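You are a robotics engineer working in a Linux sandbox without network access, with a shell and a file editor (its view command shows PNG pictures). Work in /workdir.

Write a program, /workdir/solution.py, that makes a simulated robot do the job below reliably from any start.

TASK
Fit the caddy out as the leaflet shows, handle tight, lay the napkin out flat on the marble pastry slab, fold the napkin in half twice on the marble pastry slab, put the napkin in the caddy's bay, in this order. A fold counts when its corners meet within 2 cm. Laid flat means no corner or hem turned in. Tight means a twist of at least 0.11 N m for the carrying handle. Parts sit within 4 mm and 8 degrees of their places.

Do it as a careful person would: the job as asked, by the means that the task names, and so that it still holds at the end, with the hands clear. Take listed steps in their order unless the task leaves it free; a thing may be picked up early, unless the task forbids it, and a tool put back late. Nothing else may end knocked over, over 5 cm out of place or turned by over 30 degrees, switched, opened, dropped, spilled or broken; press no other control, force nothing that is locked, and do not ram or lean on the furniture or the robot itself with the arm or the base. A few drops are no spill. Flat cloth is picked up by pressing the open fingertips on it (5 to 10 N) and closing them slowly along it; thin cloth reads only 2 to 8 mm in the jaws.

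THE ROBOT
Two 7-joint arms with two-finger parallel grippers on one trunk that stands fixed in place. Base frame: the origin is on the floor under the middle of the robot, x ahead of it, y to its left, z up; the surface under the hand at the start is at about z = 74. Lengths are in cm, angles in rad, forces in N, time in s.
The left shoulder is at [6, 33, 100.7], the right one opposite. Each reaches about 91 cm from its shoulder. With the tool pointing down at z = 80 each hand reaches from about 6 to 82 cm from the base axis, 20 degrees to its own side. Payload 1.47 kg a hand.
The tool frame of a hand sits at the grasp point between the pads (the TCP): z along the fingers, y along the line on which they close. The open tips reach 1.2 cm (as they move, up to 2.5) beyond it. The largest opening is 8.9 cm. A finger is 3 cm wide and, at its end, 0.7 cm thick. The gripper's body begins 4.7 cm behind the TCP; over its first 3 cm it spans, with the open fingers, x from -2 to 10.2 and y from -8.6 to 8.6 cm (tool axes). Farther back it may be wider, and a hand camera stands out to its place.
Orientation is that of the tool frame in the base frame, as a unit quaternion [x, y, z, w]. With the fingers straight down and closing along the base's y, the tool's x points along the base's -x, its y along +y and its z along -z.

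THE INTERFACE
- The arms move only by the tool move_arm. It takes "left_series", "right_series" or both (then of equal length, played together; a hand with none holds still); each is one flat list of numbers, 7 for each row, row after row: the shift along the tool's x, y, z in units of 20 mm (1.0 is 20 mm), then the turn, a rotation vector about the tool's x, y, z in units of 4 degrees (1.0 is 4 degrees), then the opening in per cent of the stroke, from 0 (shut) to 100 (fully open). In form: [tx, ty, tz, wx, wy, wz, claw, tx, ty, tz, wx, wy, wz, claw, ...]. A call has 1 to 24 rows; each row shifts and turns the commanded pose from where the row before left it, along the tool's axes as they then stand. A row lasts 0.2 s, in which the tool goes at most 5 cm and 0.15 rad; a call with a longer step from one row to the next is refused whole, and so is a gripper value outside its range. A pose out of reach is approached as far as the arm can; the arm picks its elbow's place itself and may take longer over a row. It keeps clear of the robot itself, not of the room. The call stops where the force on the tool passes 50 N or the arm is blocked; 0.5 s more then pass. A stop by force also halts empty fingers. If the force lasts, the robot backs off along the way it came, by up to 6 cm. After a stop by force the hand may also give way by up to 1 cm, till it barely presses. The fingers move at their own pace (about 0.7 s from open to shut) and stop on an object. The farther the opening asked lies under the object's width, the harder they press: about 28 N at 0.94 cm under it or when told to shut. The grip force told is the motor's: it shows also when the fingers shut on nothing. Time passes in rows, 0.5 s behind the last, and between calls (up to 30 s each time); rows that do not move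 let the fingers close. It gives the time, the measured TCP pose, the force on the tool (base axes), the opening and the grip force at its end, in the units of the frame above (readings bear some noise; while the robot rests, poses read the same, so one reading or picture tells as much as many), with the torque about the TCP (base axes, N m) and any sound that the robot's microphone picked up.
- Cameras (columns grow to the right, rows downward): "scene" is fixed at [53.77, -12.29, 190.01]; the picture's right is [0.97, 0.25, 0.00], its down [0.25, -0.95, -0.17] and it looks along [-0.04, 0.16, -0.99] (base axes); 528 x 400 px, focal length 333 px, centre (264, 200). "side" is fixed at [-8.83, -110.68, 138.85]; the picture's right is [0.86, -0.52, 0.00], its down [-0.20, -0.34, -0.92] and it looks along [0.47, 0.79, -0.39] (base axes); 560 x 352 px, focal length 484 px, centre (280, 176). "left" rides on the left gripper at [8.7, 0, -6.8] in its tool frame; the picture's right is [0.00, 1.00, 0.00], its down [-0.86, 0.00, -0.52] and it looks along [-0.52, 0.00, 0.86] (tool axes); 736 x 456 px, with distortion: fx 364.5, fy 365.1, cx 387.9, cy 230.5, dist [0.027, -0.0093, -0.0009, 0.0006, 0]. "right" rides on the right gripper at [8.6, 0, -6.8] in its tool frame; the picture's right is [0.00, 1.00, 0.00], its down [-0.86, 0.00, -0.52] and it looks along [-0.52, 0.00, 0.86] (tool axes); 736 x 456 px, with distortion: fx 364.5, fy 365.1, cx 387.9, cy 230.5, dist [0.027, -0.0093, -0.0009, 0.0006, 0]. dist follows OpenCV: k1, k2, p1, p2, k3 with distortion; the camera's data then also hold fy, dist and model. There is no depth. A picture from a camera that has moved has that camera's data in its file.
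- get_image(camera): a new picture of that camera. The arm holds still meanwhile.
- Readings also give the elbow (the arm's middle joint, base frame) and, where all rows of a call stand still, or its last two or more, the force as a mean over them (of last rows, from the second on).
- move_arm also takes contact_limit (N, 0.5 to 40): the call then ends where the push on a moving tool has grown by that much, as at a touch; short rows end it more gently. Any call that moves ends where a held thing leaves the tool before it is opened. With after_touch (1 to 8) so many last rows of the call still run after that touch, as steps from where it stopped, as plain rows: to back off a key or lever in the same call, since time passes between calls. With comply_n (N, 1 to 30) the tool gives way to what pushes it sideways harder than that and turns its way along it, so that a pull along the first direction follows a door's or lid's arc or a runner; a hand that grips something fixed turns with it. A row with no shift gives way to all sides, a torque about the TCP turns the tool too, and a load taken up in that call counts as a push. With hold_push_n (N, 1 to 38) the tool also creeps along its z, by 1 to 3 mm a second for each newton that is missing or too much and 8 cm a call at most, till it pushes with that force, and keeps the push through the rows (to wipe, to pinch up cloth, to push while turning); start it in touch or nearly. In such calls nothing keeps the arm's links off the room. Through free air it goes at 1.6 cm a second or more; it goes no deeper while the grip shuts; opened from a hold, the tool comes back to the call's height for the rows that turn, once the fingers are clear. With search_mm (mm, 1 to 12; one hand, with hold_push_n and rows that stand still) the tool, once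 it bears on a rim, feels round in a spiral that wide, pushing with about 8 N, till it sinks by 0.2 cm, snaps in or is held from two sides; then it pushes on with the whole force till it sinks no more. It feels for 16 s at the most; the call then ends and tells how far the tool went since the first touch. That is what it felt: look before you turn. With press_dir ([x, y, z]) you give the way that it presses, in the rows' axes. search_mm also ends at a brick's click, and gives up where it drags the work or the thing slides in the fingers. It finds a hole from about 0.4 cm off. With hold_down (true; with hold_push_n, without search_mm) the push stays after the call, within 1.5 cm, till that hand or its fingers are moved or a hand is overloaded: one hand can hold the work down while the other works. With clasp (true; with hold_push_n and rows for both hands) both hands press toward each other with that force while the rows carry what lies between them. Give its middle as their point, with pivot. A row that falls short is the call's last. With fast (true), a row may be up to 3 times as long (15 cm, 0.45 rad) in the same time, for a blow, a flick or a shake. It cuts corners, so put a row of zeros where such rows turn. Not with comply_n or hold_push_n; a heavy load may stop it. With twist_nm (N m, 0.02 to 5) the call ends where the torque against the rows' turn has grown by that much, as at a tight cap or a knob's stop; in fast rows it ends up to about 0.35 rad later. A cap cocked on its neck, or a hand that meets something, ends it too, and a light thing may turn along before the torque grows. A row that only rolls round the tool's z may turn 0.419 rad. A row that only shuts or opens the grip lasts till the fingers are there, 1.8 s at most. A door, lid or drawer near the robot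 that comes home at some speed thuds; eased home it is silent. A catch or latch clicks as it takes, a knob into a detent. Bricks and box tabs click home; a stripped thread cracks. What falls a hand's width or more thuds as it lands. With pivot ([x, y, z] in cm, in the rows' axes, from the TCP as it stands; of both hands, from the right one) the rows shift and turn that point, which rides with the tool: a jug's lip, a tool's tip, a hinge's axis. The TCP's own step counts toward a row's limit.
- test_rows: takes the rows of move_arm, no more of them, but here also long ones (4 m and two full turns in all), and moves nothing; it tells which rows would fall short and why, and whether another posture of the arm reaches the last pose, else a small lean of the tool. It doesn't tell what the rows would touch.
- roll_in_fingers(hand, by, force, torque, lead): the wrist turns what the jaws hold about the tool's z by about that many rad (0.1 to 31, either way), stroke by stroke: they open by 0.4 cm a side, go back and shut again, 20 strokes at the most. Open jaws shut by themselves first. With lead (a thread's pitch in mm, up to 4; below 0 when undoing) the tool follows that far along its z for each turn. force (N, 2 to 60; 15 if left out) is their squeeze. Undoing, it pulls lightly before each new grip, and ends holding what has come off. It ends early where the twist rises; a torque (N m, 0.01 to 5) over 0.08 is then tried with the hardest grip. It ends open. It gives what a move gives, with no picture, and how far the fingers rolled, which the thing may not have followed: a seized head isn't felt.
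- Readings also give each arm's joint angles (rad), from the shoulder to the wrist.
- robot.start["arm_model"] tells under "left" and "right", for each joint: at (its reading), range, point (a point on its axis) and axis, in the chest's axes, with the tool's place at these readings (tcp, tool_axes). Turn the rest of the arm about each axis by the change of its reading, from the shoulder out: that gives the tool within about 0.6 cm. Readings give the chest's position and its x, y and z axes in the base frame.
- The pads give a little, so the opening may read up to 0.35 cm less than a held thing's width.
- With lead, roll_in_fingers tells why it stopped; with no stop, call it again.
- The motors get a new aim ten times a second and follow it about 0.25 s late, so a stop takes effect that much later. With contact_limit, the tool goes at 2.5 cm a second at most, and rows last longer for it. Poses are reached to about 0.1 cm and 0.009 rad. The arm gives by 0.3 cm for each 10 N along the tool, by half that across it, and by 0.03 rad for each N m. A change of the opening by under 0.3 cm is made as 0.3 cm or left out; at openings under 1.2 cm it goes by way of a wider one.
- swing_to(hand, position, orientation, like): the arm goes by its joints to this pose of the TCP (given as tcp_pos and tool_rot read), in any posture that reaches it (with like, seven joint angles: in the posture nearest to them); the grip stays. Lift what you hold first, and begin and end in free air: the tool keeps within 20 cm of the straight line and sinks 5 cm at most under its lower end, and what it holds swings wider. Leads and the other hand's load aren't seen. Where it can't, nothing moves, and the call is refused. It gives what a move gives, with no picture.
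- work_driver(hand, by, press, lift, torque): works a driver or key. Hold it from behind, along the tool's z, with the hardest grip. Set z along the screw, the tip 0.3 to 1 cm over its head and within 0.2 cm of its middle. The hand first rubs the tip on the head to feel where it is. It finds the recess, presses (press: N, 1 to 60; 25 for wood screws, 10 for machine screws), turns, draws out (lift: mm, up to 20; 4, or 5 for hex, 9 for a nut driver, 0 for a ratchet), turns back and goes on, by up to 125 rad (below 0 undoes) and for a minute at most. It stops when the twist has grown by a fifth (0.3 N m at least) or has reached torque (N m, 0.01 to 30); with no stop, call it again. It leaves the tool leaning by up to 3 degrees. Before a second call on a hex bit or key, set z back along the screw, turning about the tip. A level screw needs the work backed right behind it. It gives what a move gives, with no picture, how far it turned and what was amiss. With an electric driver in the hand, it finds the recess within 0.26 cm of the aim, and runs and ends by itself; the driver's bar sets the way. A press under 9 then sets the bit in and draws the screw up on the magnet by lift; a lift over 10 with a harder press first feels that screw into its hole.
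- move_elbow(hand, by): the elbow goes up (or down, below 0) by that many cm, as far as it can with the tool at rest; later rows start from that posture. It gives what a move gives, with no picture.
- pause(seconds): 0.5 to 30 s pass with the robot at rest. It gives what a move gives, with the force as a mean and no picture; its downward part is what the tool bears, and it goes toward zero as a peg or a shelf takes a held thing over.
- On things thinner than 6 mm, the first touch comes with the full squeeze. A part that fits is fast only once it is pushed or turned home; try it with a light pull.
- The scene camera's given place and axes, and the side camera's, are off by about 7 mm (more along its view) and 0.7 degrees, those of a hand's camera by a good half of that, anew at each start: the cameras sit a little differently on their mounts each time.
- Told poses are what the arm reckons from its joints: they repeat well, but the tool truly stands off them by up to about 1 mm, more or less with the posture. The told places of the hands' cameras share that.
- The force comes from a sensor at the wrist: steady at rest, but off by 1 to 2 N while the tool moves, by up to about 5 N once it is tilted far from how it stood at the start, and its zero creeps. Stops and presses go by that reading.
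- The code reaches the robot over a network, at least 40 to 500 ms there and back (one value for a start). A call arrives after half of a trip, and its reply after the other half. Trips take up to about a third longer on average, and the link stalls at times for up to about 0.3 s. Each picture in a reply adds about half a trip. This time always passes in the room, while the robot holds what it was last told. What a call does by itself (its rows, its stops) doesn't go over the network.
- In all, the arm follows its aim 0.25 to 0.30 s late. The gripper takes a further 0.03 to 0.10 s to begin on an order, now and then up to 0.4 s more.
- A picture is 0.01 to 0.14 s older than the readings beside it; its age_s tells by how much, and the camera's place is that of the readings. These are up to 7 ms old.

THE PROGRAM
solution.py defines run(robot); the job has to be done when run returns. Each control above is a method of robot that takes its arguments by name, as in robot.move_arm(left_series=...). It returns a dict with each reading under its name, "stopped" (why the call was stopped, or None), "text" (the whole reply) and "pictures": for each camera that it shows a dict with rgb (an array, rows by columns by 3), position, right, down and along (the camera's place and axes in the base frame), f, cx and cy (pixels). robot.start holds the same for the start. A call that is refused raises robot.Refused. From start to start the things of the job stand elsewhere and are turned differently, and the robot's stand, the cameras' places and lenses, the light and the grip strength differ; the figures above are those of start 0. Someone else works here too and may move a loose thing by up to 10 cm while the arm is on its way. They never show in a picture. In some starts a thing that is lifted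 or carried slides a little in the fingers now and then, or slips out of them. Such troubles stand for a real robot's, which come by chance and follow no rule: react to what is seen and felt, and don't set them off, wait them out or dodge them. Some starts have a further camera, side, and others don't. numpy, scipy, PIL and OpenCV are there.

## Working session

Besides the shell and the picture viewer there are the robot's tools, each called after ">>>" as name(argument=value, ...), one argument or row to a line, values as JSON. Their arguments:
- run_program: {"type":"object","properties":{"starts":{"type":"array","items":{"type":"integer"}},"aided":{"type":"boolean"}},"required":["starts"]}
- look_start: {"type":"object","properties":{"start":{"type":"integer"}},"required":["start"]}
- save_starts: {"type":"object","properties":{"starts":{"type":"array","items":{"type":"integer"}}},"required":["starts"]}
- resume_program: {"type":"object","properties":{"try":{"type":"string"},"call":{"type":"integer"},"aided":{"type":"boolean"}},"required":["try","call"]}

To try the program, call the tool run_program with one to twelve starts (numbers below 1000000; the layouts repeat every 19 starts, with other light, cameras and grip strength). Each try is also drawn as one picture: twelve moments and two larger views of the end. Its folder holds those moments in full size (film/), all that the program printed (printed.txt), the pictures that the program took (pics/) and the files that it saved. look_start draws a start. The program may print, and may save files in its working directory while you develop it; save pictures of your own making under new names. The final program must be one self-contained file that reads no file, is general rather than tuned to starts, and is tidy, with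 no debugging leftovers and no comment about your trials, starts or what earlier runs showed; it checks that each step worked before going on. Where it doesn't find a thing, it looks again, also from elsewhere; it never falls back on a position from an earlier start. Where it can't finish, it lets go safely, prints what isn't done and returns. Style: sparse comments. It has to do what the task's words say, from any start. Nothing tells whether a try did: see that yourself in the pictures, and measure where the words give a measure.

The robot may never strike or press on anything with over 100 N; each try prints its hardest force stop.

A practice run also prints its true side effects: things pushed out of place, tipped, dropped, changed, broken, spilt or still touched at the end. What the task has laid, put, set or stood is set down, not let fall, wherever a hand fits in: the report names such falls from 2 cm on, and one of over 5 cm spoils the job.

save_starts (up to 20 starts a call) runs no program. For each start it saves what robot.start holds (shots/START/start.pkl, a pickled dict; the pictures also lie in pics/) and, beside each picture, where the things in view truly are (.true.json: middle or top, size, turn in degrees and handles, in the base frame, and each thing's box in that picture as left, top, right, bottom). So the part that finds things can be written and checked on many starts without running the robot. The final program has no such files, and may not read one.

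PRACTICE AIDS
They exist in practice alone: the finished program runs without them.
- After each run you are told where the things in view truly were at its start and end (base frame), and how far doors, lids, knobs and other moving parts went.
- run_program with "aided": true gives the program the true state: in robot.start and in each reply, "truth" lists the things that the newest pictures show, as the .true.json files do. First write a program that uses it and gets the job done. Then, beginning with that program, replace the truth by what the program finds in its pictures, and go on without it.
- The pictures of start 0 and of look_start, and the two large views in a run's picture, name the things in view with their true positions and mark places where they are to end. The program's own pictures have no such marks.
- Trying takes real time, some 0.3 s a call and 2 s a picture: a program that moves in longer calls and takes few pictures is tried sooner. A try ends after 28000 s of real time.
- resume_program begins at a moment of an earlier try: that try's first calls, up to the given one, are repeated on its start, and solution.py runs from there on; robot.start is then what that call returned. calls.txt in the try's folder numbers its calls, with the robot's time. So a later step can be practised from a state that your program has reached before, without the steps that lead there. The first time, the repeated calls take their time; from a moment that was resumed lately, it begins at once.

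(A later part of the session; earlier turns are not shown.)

```bash
cd /workdir; cat src/cloth_see.py
```

```text
# ---------------------------------------------------------------- seeing the napkin

SIDE = 33.0
PITCH = SIDE / 8
STRIPE = 0.75
CHECK = PITCH - STRIPE


def disc(radius):
    size = 2 * int(round(radius)) + 1
    return cv2.getStructuringElement(cv2.MORPH_ELLIPSE, (size, size))


def largest(mask):
    labels, _ = ndimage.label(mask)
    return ndimage.binary_fill_holes(labels == 1 + np.argmax(np.bincount(labels.ravel())[1:]))


def straight(points, hem, picked):
    """The line (normal, offset) through most of the picked points, which lie about along a hem."""
    along, inward = ((points - hem.ends.mean(0)) @ way for way in (hem.way, hem.inward))
    line = np.array([0, np.median(inward[picked]) if picked.sum() > 10 else 0])
    for _ in range(8 * (picked.sum() > 10)):
        line = np.polyfit(along, inward, 1, w=picked / np.hypot(1, (inward - np.polyval(line, along)) / 0.25))
    normal = hem.inward - line[0] * hem.way
    return np.array([*normal, normal @ hem.ends.mean(0) + line[1]])


def crossing(*lines):
    return np.linalg.lstsq(np.array(lines)[:, :2], np.array(lines)[:, 2], rcond=None)[0]


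class Hem:
    """A straight stretch of the napkin's own edge, with the cloth on its left."""

    def __init__(self, start, end):
        self.ends, self.length, self.way = np.array([start, end]), norm(end - start), unit(end - start)
        self.inward = across(self.way)
        self.checks, self.corner = [], [0.0, 0.0]


def edges_of(shape):
    corners = shape.corners()
    return [Hem(start, end) for start, end in zip(corners, np.roll(corners, -1, 0))]


class Cloth:
    """The napkin as pictures from above show it: outline, whole checks and hems."""

    def __init__(self, views, centre, z, slab):
        self.grid = grid = Grid(centre, 42, 0.125, z)
        self.rgb, self.seen = np.zeros(grid.shape + (3,), np.uint8), np.zeros(grid.shape, bool)
        for view in views:
            seen = view.sees(grid.points)
            self.rgb[seen], self.seen = view.sample(view.rgb, grid.points)[seen], self.seen | seen
        self.tone = greenness(self.rgb)
        sure = self.seen & (self.tone > 0.25)
        if sure.sum() * grid.step ** 2 < 30:
            raise Failed("the napkin is not in view")
        green = (self.seen & (self.tone > 0.33 * np.median(self.tone[sure]))).astype(np.uint8)
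        green = cv2.morphologyEx(green, cv2.MORPH_OPEN, disc(1))
        self.mask = self._with_border(largest(cv2.morphologyEx(green, cv2.MORPH_CLOSE, disc(1.1 / grid.step))), slab)
        self.green = (green > 0) & self.mask
        self.area = self.mask.sum() * grid.step ** 2
        self.centre = grid.xy[self.mask].mean(0)
        self.cut = grid.xy[ndimage.binary_dilation(self.mask, iterations=8) & ~self.seen]
        contour = max(cv2.findContours(self.mask.astype(np.uint8), cv2.RETR_EXTERNAL,
                                       cv2.CHAIN_APPROX_NONE)[0], key=len)
        self.outline = grid.place(contour[:, 0, ::-1])
        if cv2.contourArea(self.outline.astype(np.float32), oriented=True) < 0:
            self.outline = self.outline[::-1]
        self.checks = self._whole_checks()
        self.hems = self._hems()

    def _with_border(self, mask, slab):
        """Adds the pale stripes along the edge, which are yellower than marble and greener than wood."""
        logs = np.log(cv2.GaussianBlur(self.rgb.astype(np.float32), (0, 0), 1.0) + 4)
        away, on_slab, pale = ndimage.distance_transform_edt(~mask) * self.grid.step, slab.margin(self.grid.xy), mask.copy()
        for ground, tint, rise in ((on_slab > 0.5, logs[..., 1] - logs[..., 2], 0.065), (on_slab < -0.5, self.tone, 0.15)):
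            ring = (ground & self.seen & (away > 1.3) & (away < 3)).astype(np.float32)
            weight = cv2.GaussianBlur(ring, (0, 0), 12)
            beside = cv2.GaussianBlur(tint * ring, (0, 0), 12) / (weight + 1e-6)
            pale |= ground & self.seen & (away < 1.1) & (weight > 0.01) & (tint > beside + rise)
        return largest(mask | cv2.morphologyEx(pale.astype(np.uint8), cv2.MORPH_OPEN, disc(2)))

    @cached_property
    def shape(self):
        """The rectangle that fits the outline best."""
        centre, size, angle = cv2.minAreaRect(self.outline.astype(np.float32))
        rect = Rect(centre, math.radians(angle), size)
        for _ in range(3):
            local = rect.local(self.outline)
            axis = np.argmin(rect.size / 2 - abs(local), 1)
            sides = [local[(axis == i) & (sign * local[:, i] > 0)] for i in (0, 1) for sign in (-1, 1)]
            if min(map(len, sides)) < 10:
                break
            spread = np.concatenate([(side - side.mean(0)) @ (1, 1j) * (1j if i < 2 else 1) for i, side in enumerate(sides)])
            low, high = np.reshape([np.median(side[:, i // 2]) for i, side in enumerate(sides)], (2, 2)).T
            rect = Rect(rect.world((low + high) / 2), rect.angle + np.angle((spread ** 2).sum()) / 2, high - low)
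        return rect

    @cached_property
    def corners(self):
        """Where the straight lines along the outline's four sides cross."""
        lines = [straight(self.outline, edge, (abs((self.outline - edge.ends.mean(0)) @ edge.way) < edge.length / 2 - 1.5)
                          & ((self.outline - edge.ends[0]) @ edge.inward < 4)) for edge in edges_of(self.shape)]
        return np.array([crossing(lines[index - 1], line) for index, line in enumerate(lines)])

    @cached_property
    def edges(self):
        return [Hem(start, end) for start, end in zip(self.corners, np.roll(self.corners, -1, 0))]

    @cached_property
    def dents(self):
        """Where the outline falls short of a whole napkin's, as (depth, place on the outline, way out)."""
        dents = []
        for index, edge in enumerate(self.edges):
            before, after = self.edges[index - 1], self.edges[index - 3]
            out = -unit(edge.inward + before.inward)
            near = self.outline[np.argmin(np.linalg.norm(self.outline - edge.ends[0], axis=1))]
            gap = norm(near - edge.ends[0])
            dents.append((gap, near, out if gap < 1.5 else unit(out + unit(edge.ends[0] - near))))
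            along, inward = ((self.outline - edge.ends[0]) @ way for way in (edge.way, edge.inward))
            for share in (0.27, 0.73):
                notch = inward * ((inward < 8) & (abs(along - share * edge.length) < 0.23 * edge.length)
                                  & (np.minimum(along, edge.length - along) > 2 + 1.5 * inward))
                short = SIDE - before.length - share * (after.length - before.length)
                place = self.outline[np.argmax(notch)] if notch.max() > short else edge.ends[0] + share * edge.length * edge.way
                dents.append((max(notch.max(), short), place, -edge.inward))
        return dents

    def covers(self, xy):
        return self.grid.read(self.mask, xy) > 0.5

    def top_corner(self, index):
        """The top layer's corner near that of the outline, found by its checks, and how well these match."""
        step, ways = self.grid.step, np.array([self.edges[index].way, -self.edges[index - 1].way])
        span, reach = np.arange(0, 2 * PITCH, step), np.arange(-1.4, 3.4 + 2 * PITCH, step)
        checks = cv2.GaussianBlur(np.outer(*[span % PITCH < CHECK] * 2).astype(np.float32), (0, 0), 1.5)
        matches = []
        for spins in itertools.product(np.linspace(-0.15, 0.15, 7), repeat=2):
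            axes = np.array([ray(bearing(way) + spin) for way, spin in zip(ways, spins)])
            patch = self.grid.read(self.green, self.corners[index] + lattice(reach, reach) @ axes).reshape(len(reach), -1)
            match = cv2.matchTemplate(cv2.GaussianBlur(patch, (0, 0), 1.5), checks, cv2.TM_CCOEFF_NORMED)
            merit = match - 0.045 * step * np.indices(match.shape).sum(0)
            cell = np.unravel_index(np.argmax(merit), merit.shape)
            matches.append((merit[cell], match[cell], self.corners[index] + reach[list(cell)] @ axes, axes))
        _, match, corner, axes = max(matches, key=lambda found: found[0])
        beyond = lattice((-0.5, -0.35), np.linspace(0.4, 3, 8))
        striped = [self.grid.read(self.mask & ~self.green, corner + strip @ axes).mean() > 0.6 for strip in (beyond, beyond[:, ::-1])]
        whole = self.grid.read(self.green, corner + lattice(*[np.linspace(0.4, 3, 8)] * 2) @ axes).mean()
        return corner - STRIPE * np.array(striped) @ axes, match * whole

    def _whole_checks(self):
        checks = []
        labels, _ = ndimage.label(self.green)
        for index, box in enumerate(ndimage.find_objects(labels), 1):
            xy = self.grid.xy[box][labels[box] == index]
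            area = len(xy) * self.grid.step ** 2
            if not 0.72 * CHECK ** 2 < area < 1.3 * CHECK ** 2:
                continue
            centre = xy.mean(0)
            angle = (np.angle(np.sum(((xy - centre) @ [1, 1j]) ** 4)) + np.pi) / 4
            local = (xy - centre) @ np.array([ray(angle), across(ray(angle))]).T
            sides = np.ptp(local, axis=0)
            if area > 0.86 * sides.prod() and np.all(abs(sides - CHECK) < 0.65):
                checks.append((centre, angle))
        return checks

    def _hems(self):
        hems = []
        probe = np.array([(out, side) for out in (1.5, 2.2, 2.9) for side in (-1.1, 0, 1.1)])
        for (centre, angle), quarter in itertools.product(self.checks, range(4)):
            out = ray(angle + quarter * np.pi / 2)
            edge = centre + out * CHECK / 2
            beyond = edge + probe @ np.array([out, across(out)])
            if self.covers(beyond).any() or self.grid.read(self.seen, beyond).min() < 0.5:
                continue
            found = Hem(*self._follow(self.outline[np.argmin(np.linalg.norm(self.outline - edge, axis=1))], across(out)))
            if abs(found.way @ out) > 0.13 or not -0.5 < (edge - found.ends[0]) @ found.inward < STRIPE + 0.5:
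                continue
            for hem in hems:
                if np.linalg.norm(hem.ends - found.ends, axis=1).max() < 2.5:
                    break
            else:
                hems.append(hem := found)
            hem.checks.append(centre)
        for hem, other, end in itertools.product(hems, hems, (0, 1)):
            if abs(other.way @ hem.way) < 0.25 and norm(other.ends[1 - end] - hem.ends[end]) < 2.6:
                reach = (other.ends[0] - hem.ends[0]) @ other.inward / (hem.way @ other.inward)
                gap = np.linalg.norm(self.outline - hem.ends[0] - reach * hem.way, axis=1).min()
                hem.corner[end] = 1.0 if gap < 0.55 else 0.5
        return [hem for hem in hems if len(hem.checks) > 1 or any(hem.corner)]

    def tips(self):
        """Jutting points of the outline as (likeness to a true corner, place, way out), best first."""
        steps = np.linalg.norm(np.diff(self.outline, axis=0, append=self.outline[:1]), axis=1)
        run = np.cumsum(steps) - steps

        def outline_at(offset):
            return np.stack([np.interp(run + offset, run, xy, period=steps.sum()) for xy in self.outline.T], -1)

        arms = [(outline_at(5.0 * side) - outline_at(0.5 * side)) @ [1, 1j] for side in (-1, 1)]
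        bend = np.angle(-arms[1] / arms[0])
        slope = np.gradient(cv2.GaussianBlur(self.tone, (0, 0), 1.0))
        slope = (slope[0] + 1j * slope[1]) * ndimage.binary_erosion(self.mask, iterations=6)
        weave = slope ** 4 / (abs(slope) ** 2 + 1e-9)
        tips = []
        for i in np.flatnonzero((bend > 0.6) & (bend == ndimage.maximum_filter1d(bend, 41, mode="wrap"))):
            out = np.angle(-sum(arm[i] / abs(arm[i]) for arm in arms))
            near = np.linalg.norm(self.grid.xy - self.outline[i], axis=-1) < 8.0
            grain = weave[near].sum() / (abs(weave[near]).sum() + 1e-9)
            square = np.mean([np.real(grain * np.conj(arm[i] / abs(arm[i])) ** 4) for arm in arms])
            tips.append((square - 0.6 * abs(bend[i] - np.pi / 2), self.outline[i], ray(out)))
        return sorted(tips, key=lambda tip: -tip[0])

    def _follow(self, point, way):
        """The ends of the straight run of the outline through a point."""
        count = len(self.outline)
        middle = int(np.argmin(np.linalg.norm(self.outline - point, axis=1)))
        ring = np.roll(self.outline, count // 2 - middle, axis=0)
        for tolerance in (0.7, 0.9, 1.0):
            off = np.flatnonzero(abs((ring - point) @ across(way)) > tolerance)
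            first = off[off < count // 2].max(initial=-1) + 1
            run = ring[first:off[off > count // 2].min(initial=count)]
            along = (run - point) @ way
            core = run[(along > along.min() + 0.8) & (along < along.max() - 0.8)]
            if len(core) > 20:
                point, fitted = core.mean(0), np.linalg.svd(core - core.mean(0), full_matrices=False)[2][0]
                way = fitted * np.sign(fitted @ way)
        along, off = (run - point) @ way, (run - point) @ across(way)
        ends = []
        for limit, sign in ((along.min(), 1), (along.max(), -1)):
            near = abs(along - limit - 2.0 * sign) < 1.0
            ends.append(point + limit * way + (np.median(off[near]) if near.any() else 0) * across(way))
        return ends


def trailing_hem(views, seam, z, slab):
    """The hem that lies along the seam's y axis while the rest hangs, and how far it is from lying flat."""
    points = [np.zeros((0, 2))]
    for view in views:
        with suppress(Failed):
            cloth = Cloth([view], seam.centre, z, slab)
            points.append(cloth.outline[cloth.grid.read(ndimage.binary_erosion(cloth.seen, iterations=8), cloth.outline) > 0.5])
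    points = np.concatenate(points)
    ahead, aside = seam.local(points).T
    right, front, left, _ = edges_of(Rect(seam.world((-SIDE / 2, 0)), seam.angle, (SIDE, SIDE)))
    ends = []
    for sign, side in ((-1, right), (1, left)):
        line = straight(points, front, (ahead > -5) & (abs(sign * aside - 10.5) < 4))
        ends.append(crossing(line, straight(points, side, (sign * aside > 11) & (abs(points @ line[:2] - line[2] - 3.5) < 2.5))))
    hem, middle = Hem(*ends), points[(ahead > -5) & (abs(aside) < 12)]
    if len(middle) < 50:
        return front, np.inf
    return hem, max(np.percentile(abs((middle - ends[0]) @ hem.inward), 85), abs(hem.length - SIDE),
                    *(np.linalg.norm(points - end, axis=1).min() for end in ends))
```

```bash
cd /workdir; sed -n 255,520p src/cloth_do.py
```

```text
    def hung_up(self, hold, frame, height):
        """The path that takes the hold to a height over the table at `frame`."""
        source = self.floor(hold.frame.centre)
        over = source > self.rig.table
        shift, spin = frame.centre - hold.frame.centre, wrap(frame.angle - hold.frame.angle)
        return [(Rect(hold.frame.centre + ramp(t, 0.4 * over, 1) * shift, hold.frame.angle + ramp(t, 0.33, 1) * spin),
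                 source + (self.rig.table + height + 4 * over - source) * ramp(t, 0, 0.6 - 0.2 * over), t)
                for t in np.linspace(0, 1, 11)[1:]]

    def along(self, goal, points):
        """A path from (distance ahead of the goal, height, key)."""
        return [(Rect(goal.world((ahead, 0)), goal.angle), self.rig.table + height, key) for ahead, height, key in points]

    def drawn_out(self, hold, goal):
        run, top = hold.hang + 5, hold.hang + 2
        slope = np.array([(0, 3.2), (3, 4.2), (hold.hang - 4, hold.hang - 3), (run, top)]).T
        points = [(-hold.sense * left, np.interp(left, *slope), 2 - left / run)
                  for left in np.linspace(run, 0, math.ceil(run / 3) + 1)[1:]]
        return self.hung_up(hold, Rect(goal.world((-hold.sense * run, 0)), goal.angle), top) + self.along(goal, points)

    def halvings(self, hold):
        """Paths that hang the napkin up, lay its lower half down turned over, and bring the held half back over it."""
        length, radius = SIDE - hold.depth, SIDE / 2 - hold.depth
        points = [(-1, length - 0.5, 1.2), (-5.5, length - 3, 1.4), (-12, length - 9.5, 1.6), (-18.5, length - 16, 1.8),
                  (-22.5, length - 17, 2), (-SIDE / 2, 0.93 * radius, 2.6)]
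        points += [(0.93 * radius * math.cos(angle) - SIDE / 2, 0.93 * radius * math.sin(angle), key)
                   for angle, key in ((1.25, 3), (0.95, 3.3), (0.65, 3.6))]
        points = [(ahead + hold.depth, height, key) for ahead, height, key in points]
        points += [(-0.8, 3.8, 3.8), (0, 2.5, 4)]
        for angle, place in itertools.product(self.slab.angle + np.array([0, np.pi]),
                                              self.slab.world(lattice(np.arange(-10, 11, 4), (-2, 0, 2)))):
            spin, goal = abs(wrap(angle - hold.frame.angle)), Rect(place + (SIDE / 4 - hold.depth) * ray(angle), angle)
            swept = at(goal.world(lattice(hold.depth + np.linspace(-18, 3, 6), np.linspace(-17.5, 17.5, 8))), self.rig.table)
            room = min(self.slab.margin(swept).min(), self.room.distance(swept).min() - 0.1, -self.caddy.margin(swept).max() - 1.5)
            if spin < 1.9 and room > 0:
                hanging = Rect(goal.world((hold.depth + 3.5, 0)), angle)
                yield (math.sqrt(min(room, 4)) - 0.2 * spin - 0.08 * abs(place[0] - 47) + 0.05 * place[1],
                       self.hung_up(hold, hanging, length + 2) + self.along(goal, points))

    def arc(self, hold, edge, short):
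        """The path that carries the held edge over and lays it on the given one."""
        shift = edge.ends.mean(0) + (hold.depth + short) * edge.inward - hold.frame.centre
        path, spin = [], wrap(bearing(edge.inward) - hold.frame.angle)
        for t in np.arange(1, 13) / 12:
            height = (14.5 - 0.7 * hold.depth) * (0.7 * (1 - abs(2 * t - 1)) + 0.3 * abs(math.sin(np.pi * t)) ** 0.7)
            height = height if t <= 0.5 else (1.8 if hold.by_faces else 2.5) + 0.82 * height
            path.append((Rect(hold.frame.centre + t * shift, hold.frame.angle + t * spin), self.rig.table + height, 4 * t))
        return [(0, path)]

    def trailing(self, hold, centre, bearings):
        """Paths that hang the packet up and let it trail down at a place, in one of these directions."""
        source, floor = self.floor(hold.frame.centre), self.floor(centre)
        lift = [(Rect(hold.frame.world((-back, 0)), hold.frame.angle), source + height, key)
                for back, height, key in ((2, 7, 1), (7, 13, 1.4), (11, 16, 1.7))]
        for bearing_, cruise in itertools.product(bearings, (23, 33)):
            way, angle = ray(bearing_), bearing_ + np.pi * (hold.sense < 0)
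            start, spin = lift[-1][0].centre, wrap(angle - hold.frame.angle)
            end = centre - 16 * way
            flight = [(Rect(start + t * (end - start), hold.frame.angle + t * spin), self.rig.table + cruise, 2 + t)
                      for t in np.linspace(0, 1, 9)]
            lowest = np.array([at(frame.world([(0, -8), (0, 0), (0, 8)]), z - 16) for frame, z, _ in flight])
            descent = [(Rect(centre + (ahead + 1.6 - hold.depth) * way, angle), floor + height, key) for ahead, height, key in
                       ((-16, 17, 4), (-13, 15.2, 4.3), (-8, 13.5, 4.6), (-3, 11.3, 5), (2, 7.6, 5.5), (6.5, 2.5, 6))]
            if self.room.distance(lowest).min() > 2.0:
                yield -0.1 * (cruise - 23) - 0.3 * abs(spin), lift + flight + descent

    def route(self, hold, hands, path, least):
        """The room left on a path, and the hands' poses along it from the pinch on."""
        path = [(hold.frame, self.floor(hold.frame.centre), 0)] + path
        postures = []
        for frame, z, key in [point for point in path if abs(point[2] - round(point[2])) < 1e-6][::-1]:
            postures.insert(0, self.posture(hold, hands, frame, z, round(key)))
            if postures[0][0] <= least:
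                return least, None
        stations, score = [{} for _ in path], min(posture[0] for posture in postures)
        for hand in hands:
            swings = np.array([split(posture[1][hand])[0] for posture in postures])
            for station, (frame, z, key) in zip(stations, path):
                tips, heading, _ = self.grips(hold, hands, frame, z)[hand]
                axes = turn([np.interp(key, range(len(swings)), column) for column in swings.T]) @ tool(heading)
                station[hand] = tips - TIP * axes[:, 2], axes
        wide = [widened(station, WIDEST - hold.span) for station, point in zip(stations, path) if hold.stretch > 1 <= point[2]]
        for hand in hands:
            positions, axes = (np.array(column) for column in zip(*[station[hand] for station in stations + wide]))
            score = min(score, self.room.margins(hand, positions, axes, finger_shape(0)).min() + 0.5)
        return score, stations

    def leaving(self, station, way, ahead, up, grip):
        return {hand: (*self.rig.in_reach(hand, position + at(ahead * way, up), axes), grip)
                for hand, (position, axes, *_) in station.items()}

    def doable(self, stations, way):
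        rig = self.rig
        order = sorted(HANDS[::-1], key=lambda hand: hand in stations[0])
        before = [{hand: rig.in_reach(hand, stations[0][hand][0] + 9 * UP, stations[0][hand][1])
                   if hand in stations[0] else rig.parked(hand)} for hand in order]
        after = [self.leaving(stations[-1], way, 3, 4, None), {"left": rig.parked("left")}]
        return rig.possible(before + stations + after)

    def choose(self, options, paths):
        """The best of the (worth, hold) options that can be done, as (merit, hold, path, stations)."""
        best = (-np.inf,)
        for worth, hold in sorted(options, key=lambda option: -option[0]):
            if worth + 3 * AMPLE + 2 < best[0] or any(hold.like(other) for other in self.barred):
                continue
            shares, refusals = self.shares(hold), 0
            ways = sorted(paths(hold) if shares[0][0] > 0 else [], key=lambda option: -option[0])
            for (merit, path), (bound, hands) in itertools.product(ways, shares):
                least = max((best[0] + 0.1 - worth - merit) / 2, 0)
                score, stations = self.route(hold, hands, path, least) if bound > least and refusals < 5 else (least, None)
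                if score > least and self.doable(stations, hold.sense * ray(path[-1][0].angle)):
                    best = worth + merit + 2 * score, hold, path, stations
                elif score > least:
                    refusals += 1
        return best

    # -------- moving

    def opened(self, hold, station, width):
        """The poses and grips that set the fingertips on the surface, `width` apart."""
        poses = {}
        for hand, (position, axes) in station.items():
            tips = position + TIP * axes[:, 2] + at(hold.pinned * width / 2 * ray(hold.frame.angle), FINGER * abs(axes[2, 0]))
            poses[hand] = tips - tip_length(width) * axes[:, 2], axes, percent(width)
        return poses

    def approach(self, goals):
        """Takes two hands that are nearly there together, else one after the other."""
        rig = self.rig
        if len(goals) == 2 and all(norm(rig.pose(hand)[0] - position) < 15 and norm(rig.pose(hand)[1] - axes) < 0.8
                                   for hand, (position, axes, _) in goals.items()):
            return rig.move([goals])
        for hand in HANDS:
            if hand not in goals or hand == "left" and len(goals) == 2:
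                self.room.park(hand)
        for hand in sorted(goals, reverse=True):
            self.room.reach(hand, goals[hand][:2], goals[hand][2])

    def press(self, stations, force):
        """Sets the fingertips down at the first station, and takes them through the others while they press."""
        rig, first = self.rig, stations[0]
        with suppress(Slipped):
            rig.move([{hand: (position + 0.3 * UP, axes) for hand, (position, axes, _) in first.items()}], 1.0, contact_limit=4)
        for part in ([first] * 5, stations + stations[-1:] * 2):
            with suppress(Slipped):
                rig.play({hand: rig.rows([station[hand] for station in part]) for hand in first}, hold_push_n=force)

    def rub(self, stations, force):
        self.approach({hand: (position + 3 * UP, axes, grip) for hand, (position, axes, grip) in stations[0].items()})
        self.press(stations, force)

    def grasp(self, hold, station):
        """Feels for the table's side with the lower finger, and shuts the fingers on the cloth's faces."""
        rig, (hand,), out = self.rig, station, at(ray(hold.frame.angle), 0)
        position, axes, grip = self.opened(hold, station, hold.width)[hand]
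        self.approach({hand: (position + 6 * out, axes, grip)})
        rig.go(hand, (position + 0.5 * out,), step=1.5)
        touched = rig.go(hand, (position - (GAP + 0.8) * out,), step=0.2, contact_limit=3)
        side = (rig.pose(hand)[0] - position) @ out + GAP
        log(rig, 'side', touched, side, rig.force(hand))
        self.room.brink = Rect(self.room.brink.world((side, 0)), self.room.brink.angle)
        if abs(side) > 0.6:
            rig.go(hand, (position + 6 * out,), step=1.5)
            raise Halted("the table's side is elsewhere")
        poses = [self.opened(hold, station, width)[hand] for width in np.linspace(hold.width, 0, 8)]
        self.glide([{hand: (position + (side - 0.25 * ramp(i, 7, 2)) * out, axes, grip)}
                    for i, (position, axes, grip) in enumerate(poses[:1] + poses + poses[-1:] * 2)], 2)

    def lift_off(self, hands):
        self.glide([{hand: (self.rig.pose(hand)[0] + 4 * UP,) for hand in hands}], 2)

    def stroke(self, hold, path, stations):
        """Pins the cloth with one finger while the other sweeps outward over it."""
        self.rub([self.opened(hold, stations[0], width) for width in np.linspace(0, hold.width, int(hold.width / 0.5))], 5)
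        self.lift_off(stations[0])

    def slide(self, hold, path, stations):
        self.rub([self.opened(hold, station, hold.width) for station in stations], 4)
        self.lift_off(stations[0])
        self.centre, self.turned = path[-1][0].centre, hold.kind == "turn"
        self.barred.clear()

    def holding(self, hold, hands):
        log(self.rig, 'widths', [self.rig.width(h) for h in hands])
        return all(self.rig.width(hand) > ONE_LAYER for hand in hands)

    def glide(self, stations, step):
        """Moves on through the stations, also after a slip or where an arm falls a little short."""
        while stations:
            try:
                return self.rig.move(stations, step)
            except (Slipped, Short) as stop:
                gaps = [max(norm(pose[0] - self.rig.pose(hand)[0]) for hand, pose in station.items()) for station in stations]
                if isinstance(stop, Short) and min(gaps) > 7:
                    raise
                stations = stations[int(np.argmin(gaps)) + isinstance(stop, Short):]

    def let_go(self, way):
        """Opens the fingers a little above the surface and draws them off, so that the edge falls flat."""
        rig = self.rig
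        station = {hand: rig.pose(hand) for hand in HANDS if rig.grip[hand] < 5}
        station = {hand: (at(position, max(position[2], self.floor(position) - TIP * axes[2, 2] + 1.6 * (rig.width(hand) > 0.06))), axes)
                   for hand, (position, axes) in station.items()}
        if station:
            self.glide([station], 2)
            with suppress(Slipped):
                rig.move([{hand: (None, None, LOOSE) for hand in station} | {"rows": 3}])
            self.glide([self.leaving(station, way, 3, 4, LOOSE)], 2)

    def put_down(self):
        """Lowers what is still held until the fingers bear, and lets go."""
        rig = self.rig
        for hand in HANDS:
            position = rig.pose(hand)[0]
            if rig.grip[hand] < 5 and rig.width(hand) > 0.06:
                with suppress(Halted):
                    rig.go(hand, (at(position, self.floor(position) + TIP + 3),), step=0.5, contact_limit=4)
        with suppress(Halted):
            self.let_go(np.zeros(2))

    def tauten(self, hold, stations):
        """Draws the hands apart until the cloth between them is taut; gives the stations for that span."""
        rig, taut = self.rig, False
        with suppress(Slipped):
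            taut = rig.move([widened(stations[0], WIDEST - hold.span)], 1.0, contact_limit=2.5)
        gained = sum(norm(rig.pose(hand)[0] - position) for hand, (position, _) in stations[0].items())
        log(rig, 'TAUT', taut, hold.span, hold.span + gained, [rig.force(hand) for hand in HANDS], [rig.width(hand) for hand in HANDS])
        return [widened(station, gained - 0.8 * taut) for station in stations]

    def aim(self, hold, frame, stations):
        """Moves the end of a fold's path onto the hem that has come to lie on the slab.

        Sideways it goes only half of the way, since the lower layer is drawn along.
        """
        seam = Rect(frame.world((hold.depth, 0)), frame.angle)
        hem, flaw = trailing_hem([self.rig.look(hand) for hand in HANDS], seam, self.rig.table + 0.1, self.slab)
        self.under, self.doubt = hem.ends, 3 * np.clip(flaw - 0.9, 0, 1)
        log(self.rig, 'SEAM', seam.local(hem.ends), flaw); self.seen_hem(seam)
        angle = np.clip(wrap(bearing(-hem.inward) - seam.angle), -0.12, 0.12)
        found = Rect(seam.world(np.clip(seam.local(hem.ends.mean(0)) * (1, 0.5), -4, 4)), seam.angle + angle)
        return (Rect(found.world(seam.local(frame.centre)), found.angle),
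                [{hand: (at(found.world(seam.local(position)), position[2]), turn(angle * UP) @ axes)
                  for hand, (position, axes) in station.items()} for station in stations])

    def carry(self, hold, path, stations):
        """Pinches the cloth up and takes it along the path."""
        def upto(key):
            return next(i for i, point in enumerate(path, 1) if point[2] > key - 0.01)

        if hold.by_faces:
            self.grasp(hold, stations[0])
        else:
            self.rub([self.opened(hold, stations[0], width) for width in np.linspace(hold.width, 0, int(hold.width / 0.4))], 7)
        hands, step, self.dented = list(stations[0]), 3.0 if hold.by_faces else 4.5, np.inf
        trial, hung, frame = 3 + (hold.kind == "stow"), upto(4 if hold.kind == "stow" else 1), path[-1][0]
        if self.holding(hold, hands):
            self.glide(stations[1:trial], step)
            if self.holding(hold, hands):
                self.glide(stations[trial:hung + 1], step)
                rest = stations[hung + 1:] if hold.stretch == 1 else self.tauten(hold, stations[hung:])
                if hold.kind != "fold":
                    self.rig.call("pause", seconds=1.0)
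                step = {"stow": 2.0, "half": 2.5}.get(hold.kind, step)
                if hold.kind == "half":
                    self.glide(stations[hung + 1:upto(3) + 1], step)
                    frame, rest = self.aim(hold, frame, stations[upto(3):])
```

```bash
cd /workdir; cat src/room.py src/main.py src/dbg.py src/dbgc.py src/exp13.py src/exp7.py
```

```text
# ---------------------------------------------------------------- room for the hands

# The hand behind its fingers as spheres (x, y, z, radius) in the tool's axes.
BODY = np.array([(0, 0, -6.7, 2.0), (0, 3.3, -6.7, 2.0), (0, -3.3, -6.7, 2.0), (0, 6.5, -6.8, 2.2),
                 (0, -6.5, -6.8, 2.2), (4.2, 0, -7.0, 2.3), (8.0, 1.6, -7.1, 2.5), (8.0, -1.6, -7.1, 2.5),
                 (6, 0, -12, 3.0), (0, 0, -12, 4.4), (0, 0, -18, 5.2), (0, 0, -25, 5.5)])
FOREARM, UPPER_ARM, LINKS = 35.1, 29.8, np.linspace(0, 1, 5)
ARM_RADII = np.concatenate([BODY[:, 3], np.full(len(LINKS), 6.0)])
WRIST_RANGE = 2.85
AMPLE = 3.0


def finger_shape(width):
    y, tip = width / 2, tip_length(width)
    one = np.array([(x, y + 0.38, tip - 0.4, 0.42) for x in (-1.1, 0, 1.1)]
                   + [(x, y + 0.6, tip - 1.7, 0.62) for x in (-0.9, 0.9)]
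                   + [(x, y + 1.1, tip - 3.4, 1.1) for x in (-0.5, 0.5)] + [(0, y + 2.0, -3.4, 1.9)])
    return np.concatenate([one, one * (1, -1, 1, 1)])


SOLID_HAND = np.concatenate([finger_shape(width) for width in (STROKE, 6, 3, 0)])


class Room:
    """Boxes with rounded sides that the hands keep clear of, and ways between them."""

    def __init__(self, rig):
        self.rig, self.boxes = rig, {}
        self.brink = Rect((0, -999), -np.pi / 2)

    def add(self, name, rect, top, radius=0.0):
        self.boxes[name] = rect, top, radius

    def distance(self, points, skip=()):
        nearest = np.full(points.shape[:-1], 99.0)
        for name, (rect, top, radius) in self.boxes.items():
            if name not in skip:
                beside = np.linalg.norm(np.maximum(abs(rect.local(points)) - rect.size / 2, 0), axis=-1)
                nearest = np.minimum(nearest, np.hypot(np.maximum(beside - radius, 0), np.maximum(points[..., 2] - top, 0)))
        return nearest

    def arm(self, hand, positions, axes):
        body = positions[:, None] + BODY[:, :3] @ axes.transpose(0, 2, 1)
        back = self.rig.shoulder[hand] - body[:, -1]
        wrist = body[:, -1] + 7.6 * unit(back - axes[..., 2] * (back * axes[..., 2]).sum(1, keepdims=True))
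        span = np.linalg.norm(self.rig.shoulder[hand] - wrist, axis=1, keepdims=True)
        way, along = (self.rig.shoulder[hand] - wrist) / span, (span ** 2 + FOREARM ** 2 - UPPER_ARM ** 2) / (2 * span)
        forearm = along * way + np.sqrt(np.maximum(FOREARM ** 2 - along ** 2, 0)) * unit(UP - way * way[:, 2:])
        return np.concatenate([body, wrist[:, None] + LINKS[:, None] * forearm[:, None]], 1)

    def margins(self, hand, positions, axes, front, skip=(), floor=None):
        """The least room left in each pose by the arm and by the spheres at its front."""
        arm, ahead = self.arm(hand, positions, axes), positions[:, None] + front[:, :3] @ axes.transpose(0, 2, 1)
        beside, above = self.brink.local(arm)[..., 0], arm[..., 2] - max(self.rig.table, floor or 0)
        room = [4 * self.rig.slack(hand, positions, axes),
                (self.distance(np.concatenate([arm, ahead], 1), skip) - np.append(ARM_RADII, front[:, 3])).min(1),
                (np.hypot(np.maximum(beside, 0), np.maximum(above, 0)) - ARM_RADII).min(1)]
        if floor:
            room.append((ahead[..., 2] - front[:, 3]).min(1) - floor + 0.4)
        return np.min(room, axis=0)

    def travel(self, hand, goal, front, floor, skip=(), grip=None, wanted=2.0):
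        """Takes a hand to a pose by the lowest way that leaves the wanted room."""
        rig = self.rig
        start, ways = rig.pose(hand), []
        other = self.arm(OTHER[hand], *(part[None] for part in rig.pose(OTHER[hand])))[0]
        lowest = min((p + front[:, :3] @ axes.T)[:, 2].min() - p[2] for p, axes in (start, goal)) - front[:, 3].min()
        pose_at = rig.leg(hand, start, goal, rig.wrist(hand), 1)[1]
        aside = at(across(unit((goal[0] - start[0])[:2])), 0)
        options = lattice((0, 1.5, 3, 5, 8, 12, 17, 26), (0, -6, 6, -12, 12), (0.5, 1, 0))
        for lift, detour, turned in sorted(options, key=lambda option: abs(option) @ (1, 0.15, 0)):
            first, last = (rig.in_reach(hand, at(p, max(p[2], floor + 0.7 - lowest + lift)), axes) for p, axes in (start, goal))
            middle = rig.in_reach(hand, (first[0] + last[0]) / 2 + detour * aside, pose_at(turned)[1])
            way = [first, (*middle, grip), last, goal]
            trace = rig.trace([{hand: stop} for stop in way], 1.5)[hand]
            positions, axes = (np.array(column) for column in list(zip(*trace))[:2])
            level = np.linalg.norm(positions[:, None, :2] - [start[0][:2], goal[0][:2]], axis=-1).min(1) > 1.0
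            level |= np.array([min(norm(r - start[1]), norm(r - goal[1])) > 0.2 for r in axes])
            apart = np.linalg.norm(self.arm(hand, positions, axes)[:, :, None] - other, axis=-1) - ARM_RADII[:, None] - ARM_RADII
            margin = np.minimum(self.margins(hand, positions, axes, front, skip), apart.min((1, 2)))[level].min(initial=AMPLE)
            ways.append((margin - 0.002 * len(ways), way))
            if margin > wanted:
                break
        rig.go(hand, *max(ways, key=lambda way: way[0])[1])

    def reach(self, hand, goal, grip=None):
        self.travel(hand, goal, SOLID_HAND, self.rig.table + 9, grip=grip)

    def park(self, hand):
        """Takes a hand out of the way, after the other one if that blocks it."""
        rig, other = self.rig, OTHER[hand]
        if norm(rig.pose(hand)[0] - rig.parked(hand)[0]) < 1:
            return
        for mover in (hand, other, hand):
            with suppress(Halted):
                self.reach(mover, rig.parked(mover), 100)
                if mover == hand:
                    return
        self.unwind(hand)

    def unwind(self, hand):
        """Parks a hand by the arm's joints, with the elbow over the line from the shoulder to the hand."""
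        rig, (position, axes) = self.rig, self.rig.parked(hand)
        with suppress(Halted):
            rig.go(hand, rig.above(hand, 44))
        log(rig, 'UNWIND', hand, np.round(rig.state[hand + "_joint angles"], 1))
        rig.call("swing_to", hand=hand, position=at(position, rig.table + 44).tolist(),
                 orientation=Rotation.from_matrix(axes).as_quat().tolist(),
                 like=[float(rig.yaw[hand] * rig.outward(hand, position)), -0.3, 0.0, 2.1, 0.0, 1.5, 0.0])
        log(rig, ' unwound', hand, np.round(rig.state[hand + "_joint angles"], 1))
        rig.go(hand, (position, axes))

    def straighten(self, hand):
        """Unwinds an arm whose elbow has wandered far to the side."""
        if abs(self.rig.state[hand + "_joint angles"][2]) > 1.2:
            self.park(hand)
            if abs(self.rig.state[hand + "_joint angles"][2]) > 1.0:
                with suppress(Halted):
                    self.unwind(hand)

    def view(self, hand, spot, height, offset):
        try:
            self.reach(hand, self.rig.over(hand, spot, height, offset), 100)
        except Halted:
            self.park(hand)
            self.reach(hand, self.rig.over(hand, spot, height, offset), 100)
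        return self.rig.look(hand)

    def postures(self, grips, leans, front, stiffness):
        """For hands given as (fingertips, heading, wrist) the best of their (lean, toward): score and axes."""
        options = []
        for hand, (tips, heading, wrist) in grips.items():
            choices = np.array(leans(hand, tips, heading))
            axes = tool(heading, choices[:, 0], choices[:, 1])
            positions = tips - TIP * axes[..., 2]
            most = min(AMPLE, 10 * (WRIST_RANGE - abs(wrist)), (norm((tips - self.rig.shoulder[hand])[:2]) - 19) / 2)
            margin = np.minimum(self.margins(hand, positions, axes, front), most)
            options.append((margin, choices[:, 0] ** 2 - choices[:, 0].min() ** 2, axes, self.arm(hand, positions, axes)))
        score, cost = options[0][:2]
        if len(options) == 2:
            (margin0, cost0, _, arm0), (margin1, cost1, _, arm1) = options
            apart = np.linalg.norm(arm0[:, None, :, None] - arm1[None, :, None], axis=-1)
            apart = (apart - ARM_RADII[:, None] - ARM_RADII).min((2, 3))
            score, cost = np.minimum(np.minimum.outer(margin0, margin1), apart - 1.0), np.add.outer(cost0, cost1)
        score = np.minimum(score, score / (1 + stiffness * cost))
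        best = np.unravel_index(np.argmax(score - 2 * cost), score.shape)
        return float(score[best]), {hand: option[2][i] for hand, option, i in zip(grips, options, best)}


def calibrate(rig, hand, spot):
    """Finds how a camera sits on its mount, with bare marble behind the fingers."""
    for heading in rig.outward(hand, spot) + np.array([0.0, 0.5]):
        views = []
        for height in (21, 14):
            position = at(spot + 0.25 * height * ray(heading), rig.table + height)
            rig.go(hand, (*rig.in_reach(hand, position, tool(heading, 0.4)), 100))
            views.append(rig.look(hand))
        rig.mount[hand] = fit_mount(views)
        if rig.mount[hand] is not None:
            return


def survey(rig, room):
    """Finds the slab, the leaflet and the table's height, and calibrates the cameras on the way."""
    for shift in ((0, 0), (10, 0), (0, 12), (0, -12)):
        spots = {hand: rig.shoulder[hand][:2] * (1, 0.75) + (43, 0) + shift for hand in HANDS}
        rig.move([{hand: rig.above(hand, 34, 100) for hand in HANDS},
                  {hand: rig.over(hand, spots[hand], 52, (-10, 0)) for hand in HANDS}])
        views = [rig.look(camera) for camera in ("left", "right", "scene")]
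        slab, bare = find_slab(views, rig.table)
        if slab:
            break
    else:
        raise Failed("the marble slab was not found")
    rig.move([{hand: rig.over(hand, spots[hand] * (1, 0.6) + (27, 10), 44, (-36, spots[hand][1] / 2)) for hand in HANDS}])
    views += [rig.look(hand) for hand in HANDS]
    rig.move([{hand: rig.parked(hand) for hand in HANDS}])
    for hand in HANDS:
        calibrate(rig, hand, bare)
        if hand == "right":
            rig.go(hand, (at(bare, rig.table + 5), tool(rig.outward(hand, bare))))
            if rig.go(hand, (at(bare, rig.table - 1), None), step=0.4, contact_limit=2):
                rig.call("pause", seconds=0.5)
                rig.table = rig.pose(hand)[0][2] - tip_length(rig.width(hand)) + 0.03 * rig.force(hand)[2]
        rig.go(hand, rig.above(hand, 16), rig.parked(hand))
    for view in views:
        view.correct(np.zeros(6) if rig.mount.get(view.hand) is None else rig.mount[view.hand])
    slab = refine_slab([view for view in views if view.hand], slab, rig.table)
    for view in views:
        white = marble_white(view, slab, rig.table)
        view.white = rig.white.setdefault(view.hand or "scene", np.array([215.0, 205, 190]) if white is None else white)
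    room.brink = Rect(slab.world((0, -SLAB[1] / 2 - RIM)), slab.angle - np.pi / 2)
    leaflet = find_leaflet(views, slab, rig.table)
    log(rig, 'survey', slab.centre, slab.angle, rig.table, 'leaf', leaflet and (leaflet.centre, np.degrees(leaflet.angle)), find_leaflet.info, rig.mount, rig.white)
    if leaflet is None:
        raise Failed("the leaflet was not found")
    for level in range(1, 5):
        room.add(f"leaflet {level}", Rect(leaflet.centre, leaflet.angle, (LEAFLET[0] * (1.25 - level / 4), LEAFLET[1])),
                 rig.table + LEAFLET_HEIGHT * level / 4, 0.3)
    return slab, views
# ---------------------------------------------------------------- the job

def run(robot):
    rig = Rig(robot)
    room = Room(rig)
    to_do = ["fit the caddy out", "lay out, fold and stow the napkin", "look the caddy over"]
    try:
        slab, views = survey(rig, room)
        fitter = Fitter(rig, room, slab, views)
        for step in (fitter.fit_out, Napkin(rig, room, slab, fitter).do, fitter.fit_out):
            step()
            to_do.pop(0)
    except (Failed, Halted) as trouble:
        print(f"Stopped: {trouble}. Not done: {'; '.join(to_do)}.")
    for hand in HANDS:
        with suppress(Halted):
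            room.park(hand)
import pickle, time, traceback
T0 = time.time(); LOG = open('log.txt', 'w')
def fmt(x):
    if isinstance(x, (np.ndarray, float, np.floating)): return np.round(x, 2).tolist()
    if isinstance(x, (tuple, list)): return [fmt(y) for y in x]
    if isinstance(x, dict): return {k: fmt(y) for k, y in x.items() if k not in ('box', 'size', 'name')}
    return x
def log(rig, *a):
    print('[%.0f/%.0f]' % (rig.state['time_s'], time.time() - T0), *[fmt(x) for x in a], file=LOG, flush=True)
TRUTH = {}
NPIC = [0]
def err(name, place):
    o = TRUTH.get({'handle': 'carrying handle', 'lid': 'mustard pot lid'}.get(name, name))
    return o and (place.along(SHAPES[name].height / 2) - o['centre'], o['tilt'])
def picture(self, camera):
    reply = self.robot.get_image(camera=camera)
    picture = reply["pictures"][camera]
    for o in reply.get('truth') or []: TRUTH[o['name']] = o
    args = (camera, self.pose(camera), self.width(camera)) if camera in HANDS else ()
    NPIC[0] += 1
    pic = dict(picture); pic['rgb'] = cv2.imencode('.png', np.asarray(pic['rgb']))[1]
    pickle.dump(dict(picture=pic, args=args, mount=self.mount.get(camera), white=self.white.get(camera), table=self.table, truth=reply.get('truth'), time=self.state['time_s']), open('view_%03d_%s.pkl' % (NPIC[0], camera), 'wb'))
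    return picture
Rig.picture = picture
_call = Rig.call
def call(self, name, **kw):
    try: return _call(self, name, **kw)
    finally:
        for line in self.state['text'].split('\n'):
            if 'out of reach' in line or 'sound' in line or 'clear of' in line or ('stop' in line and 'as was asked' not in line and 'so far' not in line): log(self, '  !', line[:200], *[np.round(self.state[h + '_joint angles'], 1) for h in HANDS if 'reach' in line])
Rig.call = call
def _hinit(self, *a):
    Exception.__init__(self, *a); print('   HALTED', str(a)[:150], file=LOG, flush=True)
Halted.__init__ = _hinit
_look = Napkin.look
def look(self):
    cloth = _look(self); n = TRUTH.get('napkin')
    extra = ()
    if n:
        q = np.array(n['own_corners']); d = sorted(norm(a - b) for a, b in itertools.combinations(q, 2))
        extra = 'open', n['lies_open'], 'top', n.get('top_z'), 'gaps', np.round(d, 1), 'z', np.round(q[:, 2] - 74, 1)
        if self.spines:
            w = self.spines[-1]; extra += 'local', np.round(Rect(q.mean(0), bearing(w)).local(q), 1)
    log(self.rig, 'LOOK', NPIC[0], *extra, 'area', cloth.area / SIDE ** 2, 'size', cloth.shape.size, 'edges', [e.length for e in cloth.edges], 'dents', np.round([d[0] for d in cloth.dents][::3 if self.spines else 1], 1), 'cut', len(cloth.cut), 'hems', [(round(h.length), sum(h.corner)) for h in cloth.hems])
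    return cloth
Napkin.look = look
def log_plan(self, plan, options, t):
    if not plan: return log(self.rig, 'NO PLAN', [(round(w), h.kind) for w, h in options])
    hold, path, st = plan
    log(self.rig, 'LAY', hold.kind, hold.frame.centre, round(np.degrees(hold.frame.angle)), 2 * hold.points[0, 1], 'sense', hold.sense, list(st[0]), 'to', path[-1][0].centre - self.slab.centre, round(np.degrees(wrap(path[-1][0].angle + np.pi * (hold.sense < 0)))),
        'lean', [norm(split(r)[0]) for _, r in st[0].values()], [norm(split(r)[0]) for _, r in st[-1].values()], 'best', max((round(w), h.kind) for w, h in options), 'tag', hold.tag, 'q1', [round(self.rig.state[h + '_joint angles'][0], 1) for h in HANDS], 'cpu', time.process_time() - t, 'tests', TESTS[:]); TESTS.clear()
TESTS = []
_possible = Rig.possible
def possible(self, stations):
    ok = _possible(self, stations); TESTS.append(ok and 1 or LAST[0]); return ok
Rig.possible = possible
LAST = ['']
def spy(robot):
    inner = robot.test_rows
    def test_rows(**k):
        try: r = inner(**k)
        except robot.Refused as e:
            print('test refused', e, file=LOG, flush=True); raise
        LAST[0] = r['text'].replace(' hand would fall short:', '').replace('the arm would meet', '')[:50]; return r
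    robot.test_rows = test_rows

def corners_now(self):
    return np.array(TRUTH['napkin']['own_corners'])
def seen_gap(self, cloth, index, est, corners, match):
    if 'napkin' not in TRUTH: return log(self.rig, 'GAP', NPIC[0], len(self.spines), est, est)
    q = corners_now(self); place = cloth.corners[index]; R = np.array([cloth.edges[index].way, -cloth.edges[index - 1].way])
    if abs(R[0] @ self.spines[-1]) < 0.7: R = R[::-1]
    q = q[np.argsort(np.linalg.norm(q[:, :2] - place, axis=1))[:2 * len(self.spines)]]; q = q[np.argsort(-q[:, 2])]
    gap = max(norm(a - b) for a, b in itertools.combinations(q, 2))
    log(self.rig, 'GAP', NPIC[0], len(self.spines), gap, est, 'm', match, 'doubt', self.doubt, 'seen', np.round((np.array(corners) - place) @ R.T, 1), 'q', np.round(at((q[:, :2] - place) @ R.T, q[:, 2] - 74), 1))
Napkin.seen_gap = seen_gap
ORDER = [None]
def seen_hem(self, seam):
    if 'napkin' not in TRUTH: return
    q = corners_now(self); order = np.argsort(q[:, 2]); local = seam.local(q)
    ORDER[0] = [i for pair in (order[:2], order[2:]) for i in sorted(pair, key=lambda i: local[i, 1])]
    log(self.rig, 'HEM', NPIC[0], seam.centre, np.degrees(seam.angle), np.round(at(local, q[:, 2] - 74)[ORDER[0]], 1))
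Napkin.seen_hem = seen_hem
def released(self, hold, frame):
    if hold.kind in ('half', 'fold') and 'napkin' in TRUTH:
        self.rig.picture('right'); q = corners_now(self)
        local = at(Rect(frame.world((hold.sense * hold.depth, 0)), frame.angle + np.pi * (hold.sense < 0)).local(q), q[:, 2] - 74)
        local = local[ORDER[0]] if ORDER[0] is not None else local
        log(self.rig, 'RELEASED', NPIC[0], hold.kind, hold.sense, hold.tag[0], np.round(local, 1))
Napkin.released = released
_advance = Napkin.advance
def advance(self, cloth):
    t = self.rig.state['time_s']
    if t > CAP + 90 * len(self.spines): raise Failed('time cap')
    return _advance(self, cloth)
Napkin.advance = advance
CAP = 640
def setup(robot):
    rig = Rig(robot); room = Room(rig)
    for o in robot.start.get('truth', []): TRUTH[o['name']] = o
    slab, views = survey(rig, room)
    fitter = Fitter(rig, room, slab, views)
    for name, shape in SHAPES.items():
        fitter.seated.add(name); fitter.note(name, fitter.seat(name))
        o = TRUTH.get({'handle': 'carrying handle', 'lid': 'mustard pot lid'}.get(name, name))
        if o: room.add('loose ' + name, Rect(o['centre'], 0), o['centre'][2] + shape.height / 2, shape.radius)
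    return rig, room, slab, fitter

def run(robot):
    try:
        try: spy(robot)
        except Exception: pass
        rig, room, slab, fitter = setup(robot)
        Napkin(rig, room, slab, fitter).do()
    except Exception:
        print(traceback.format_exc(), file=LOG, flush=True)
```

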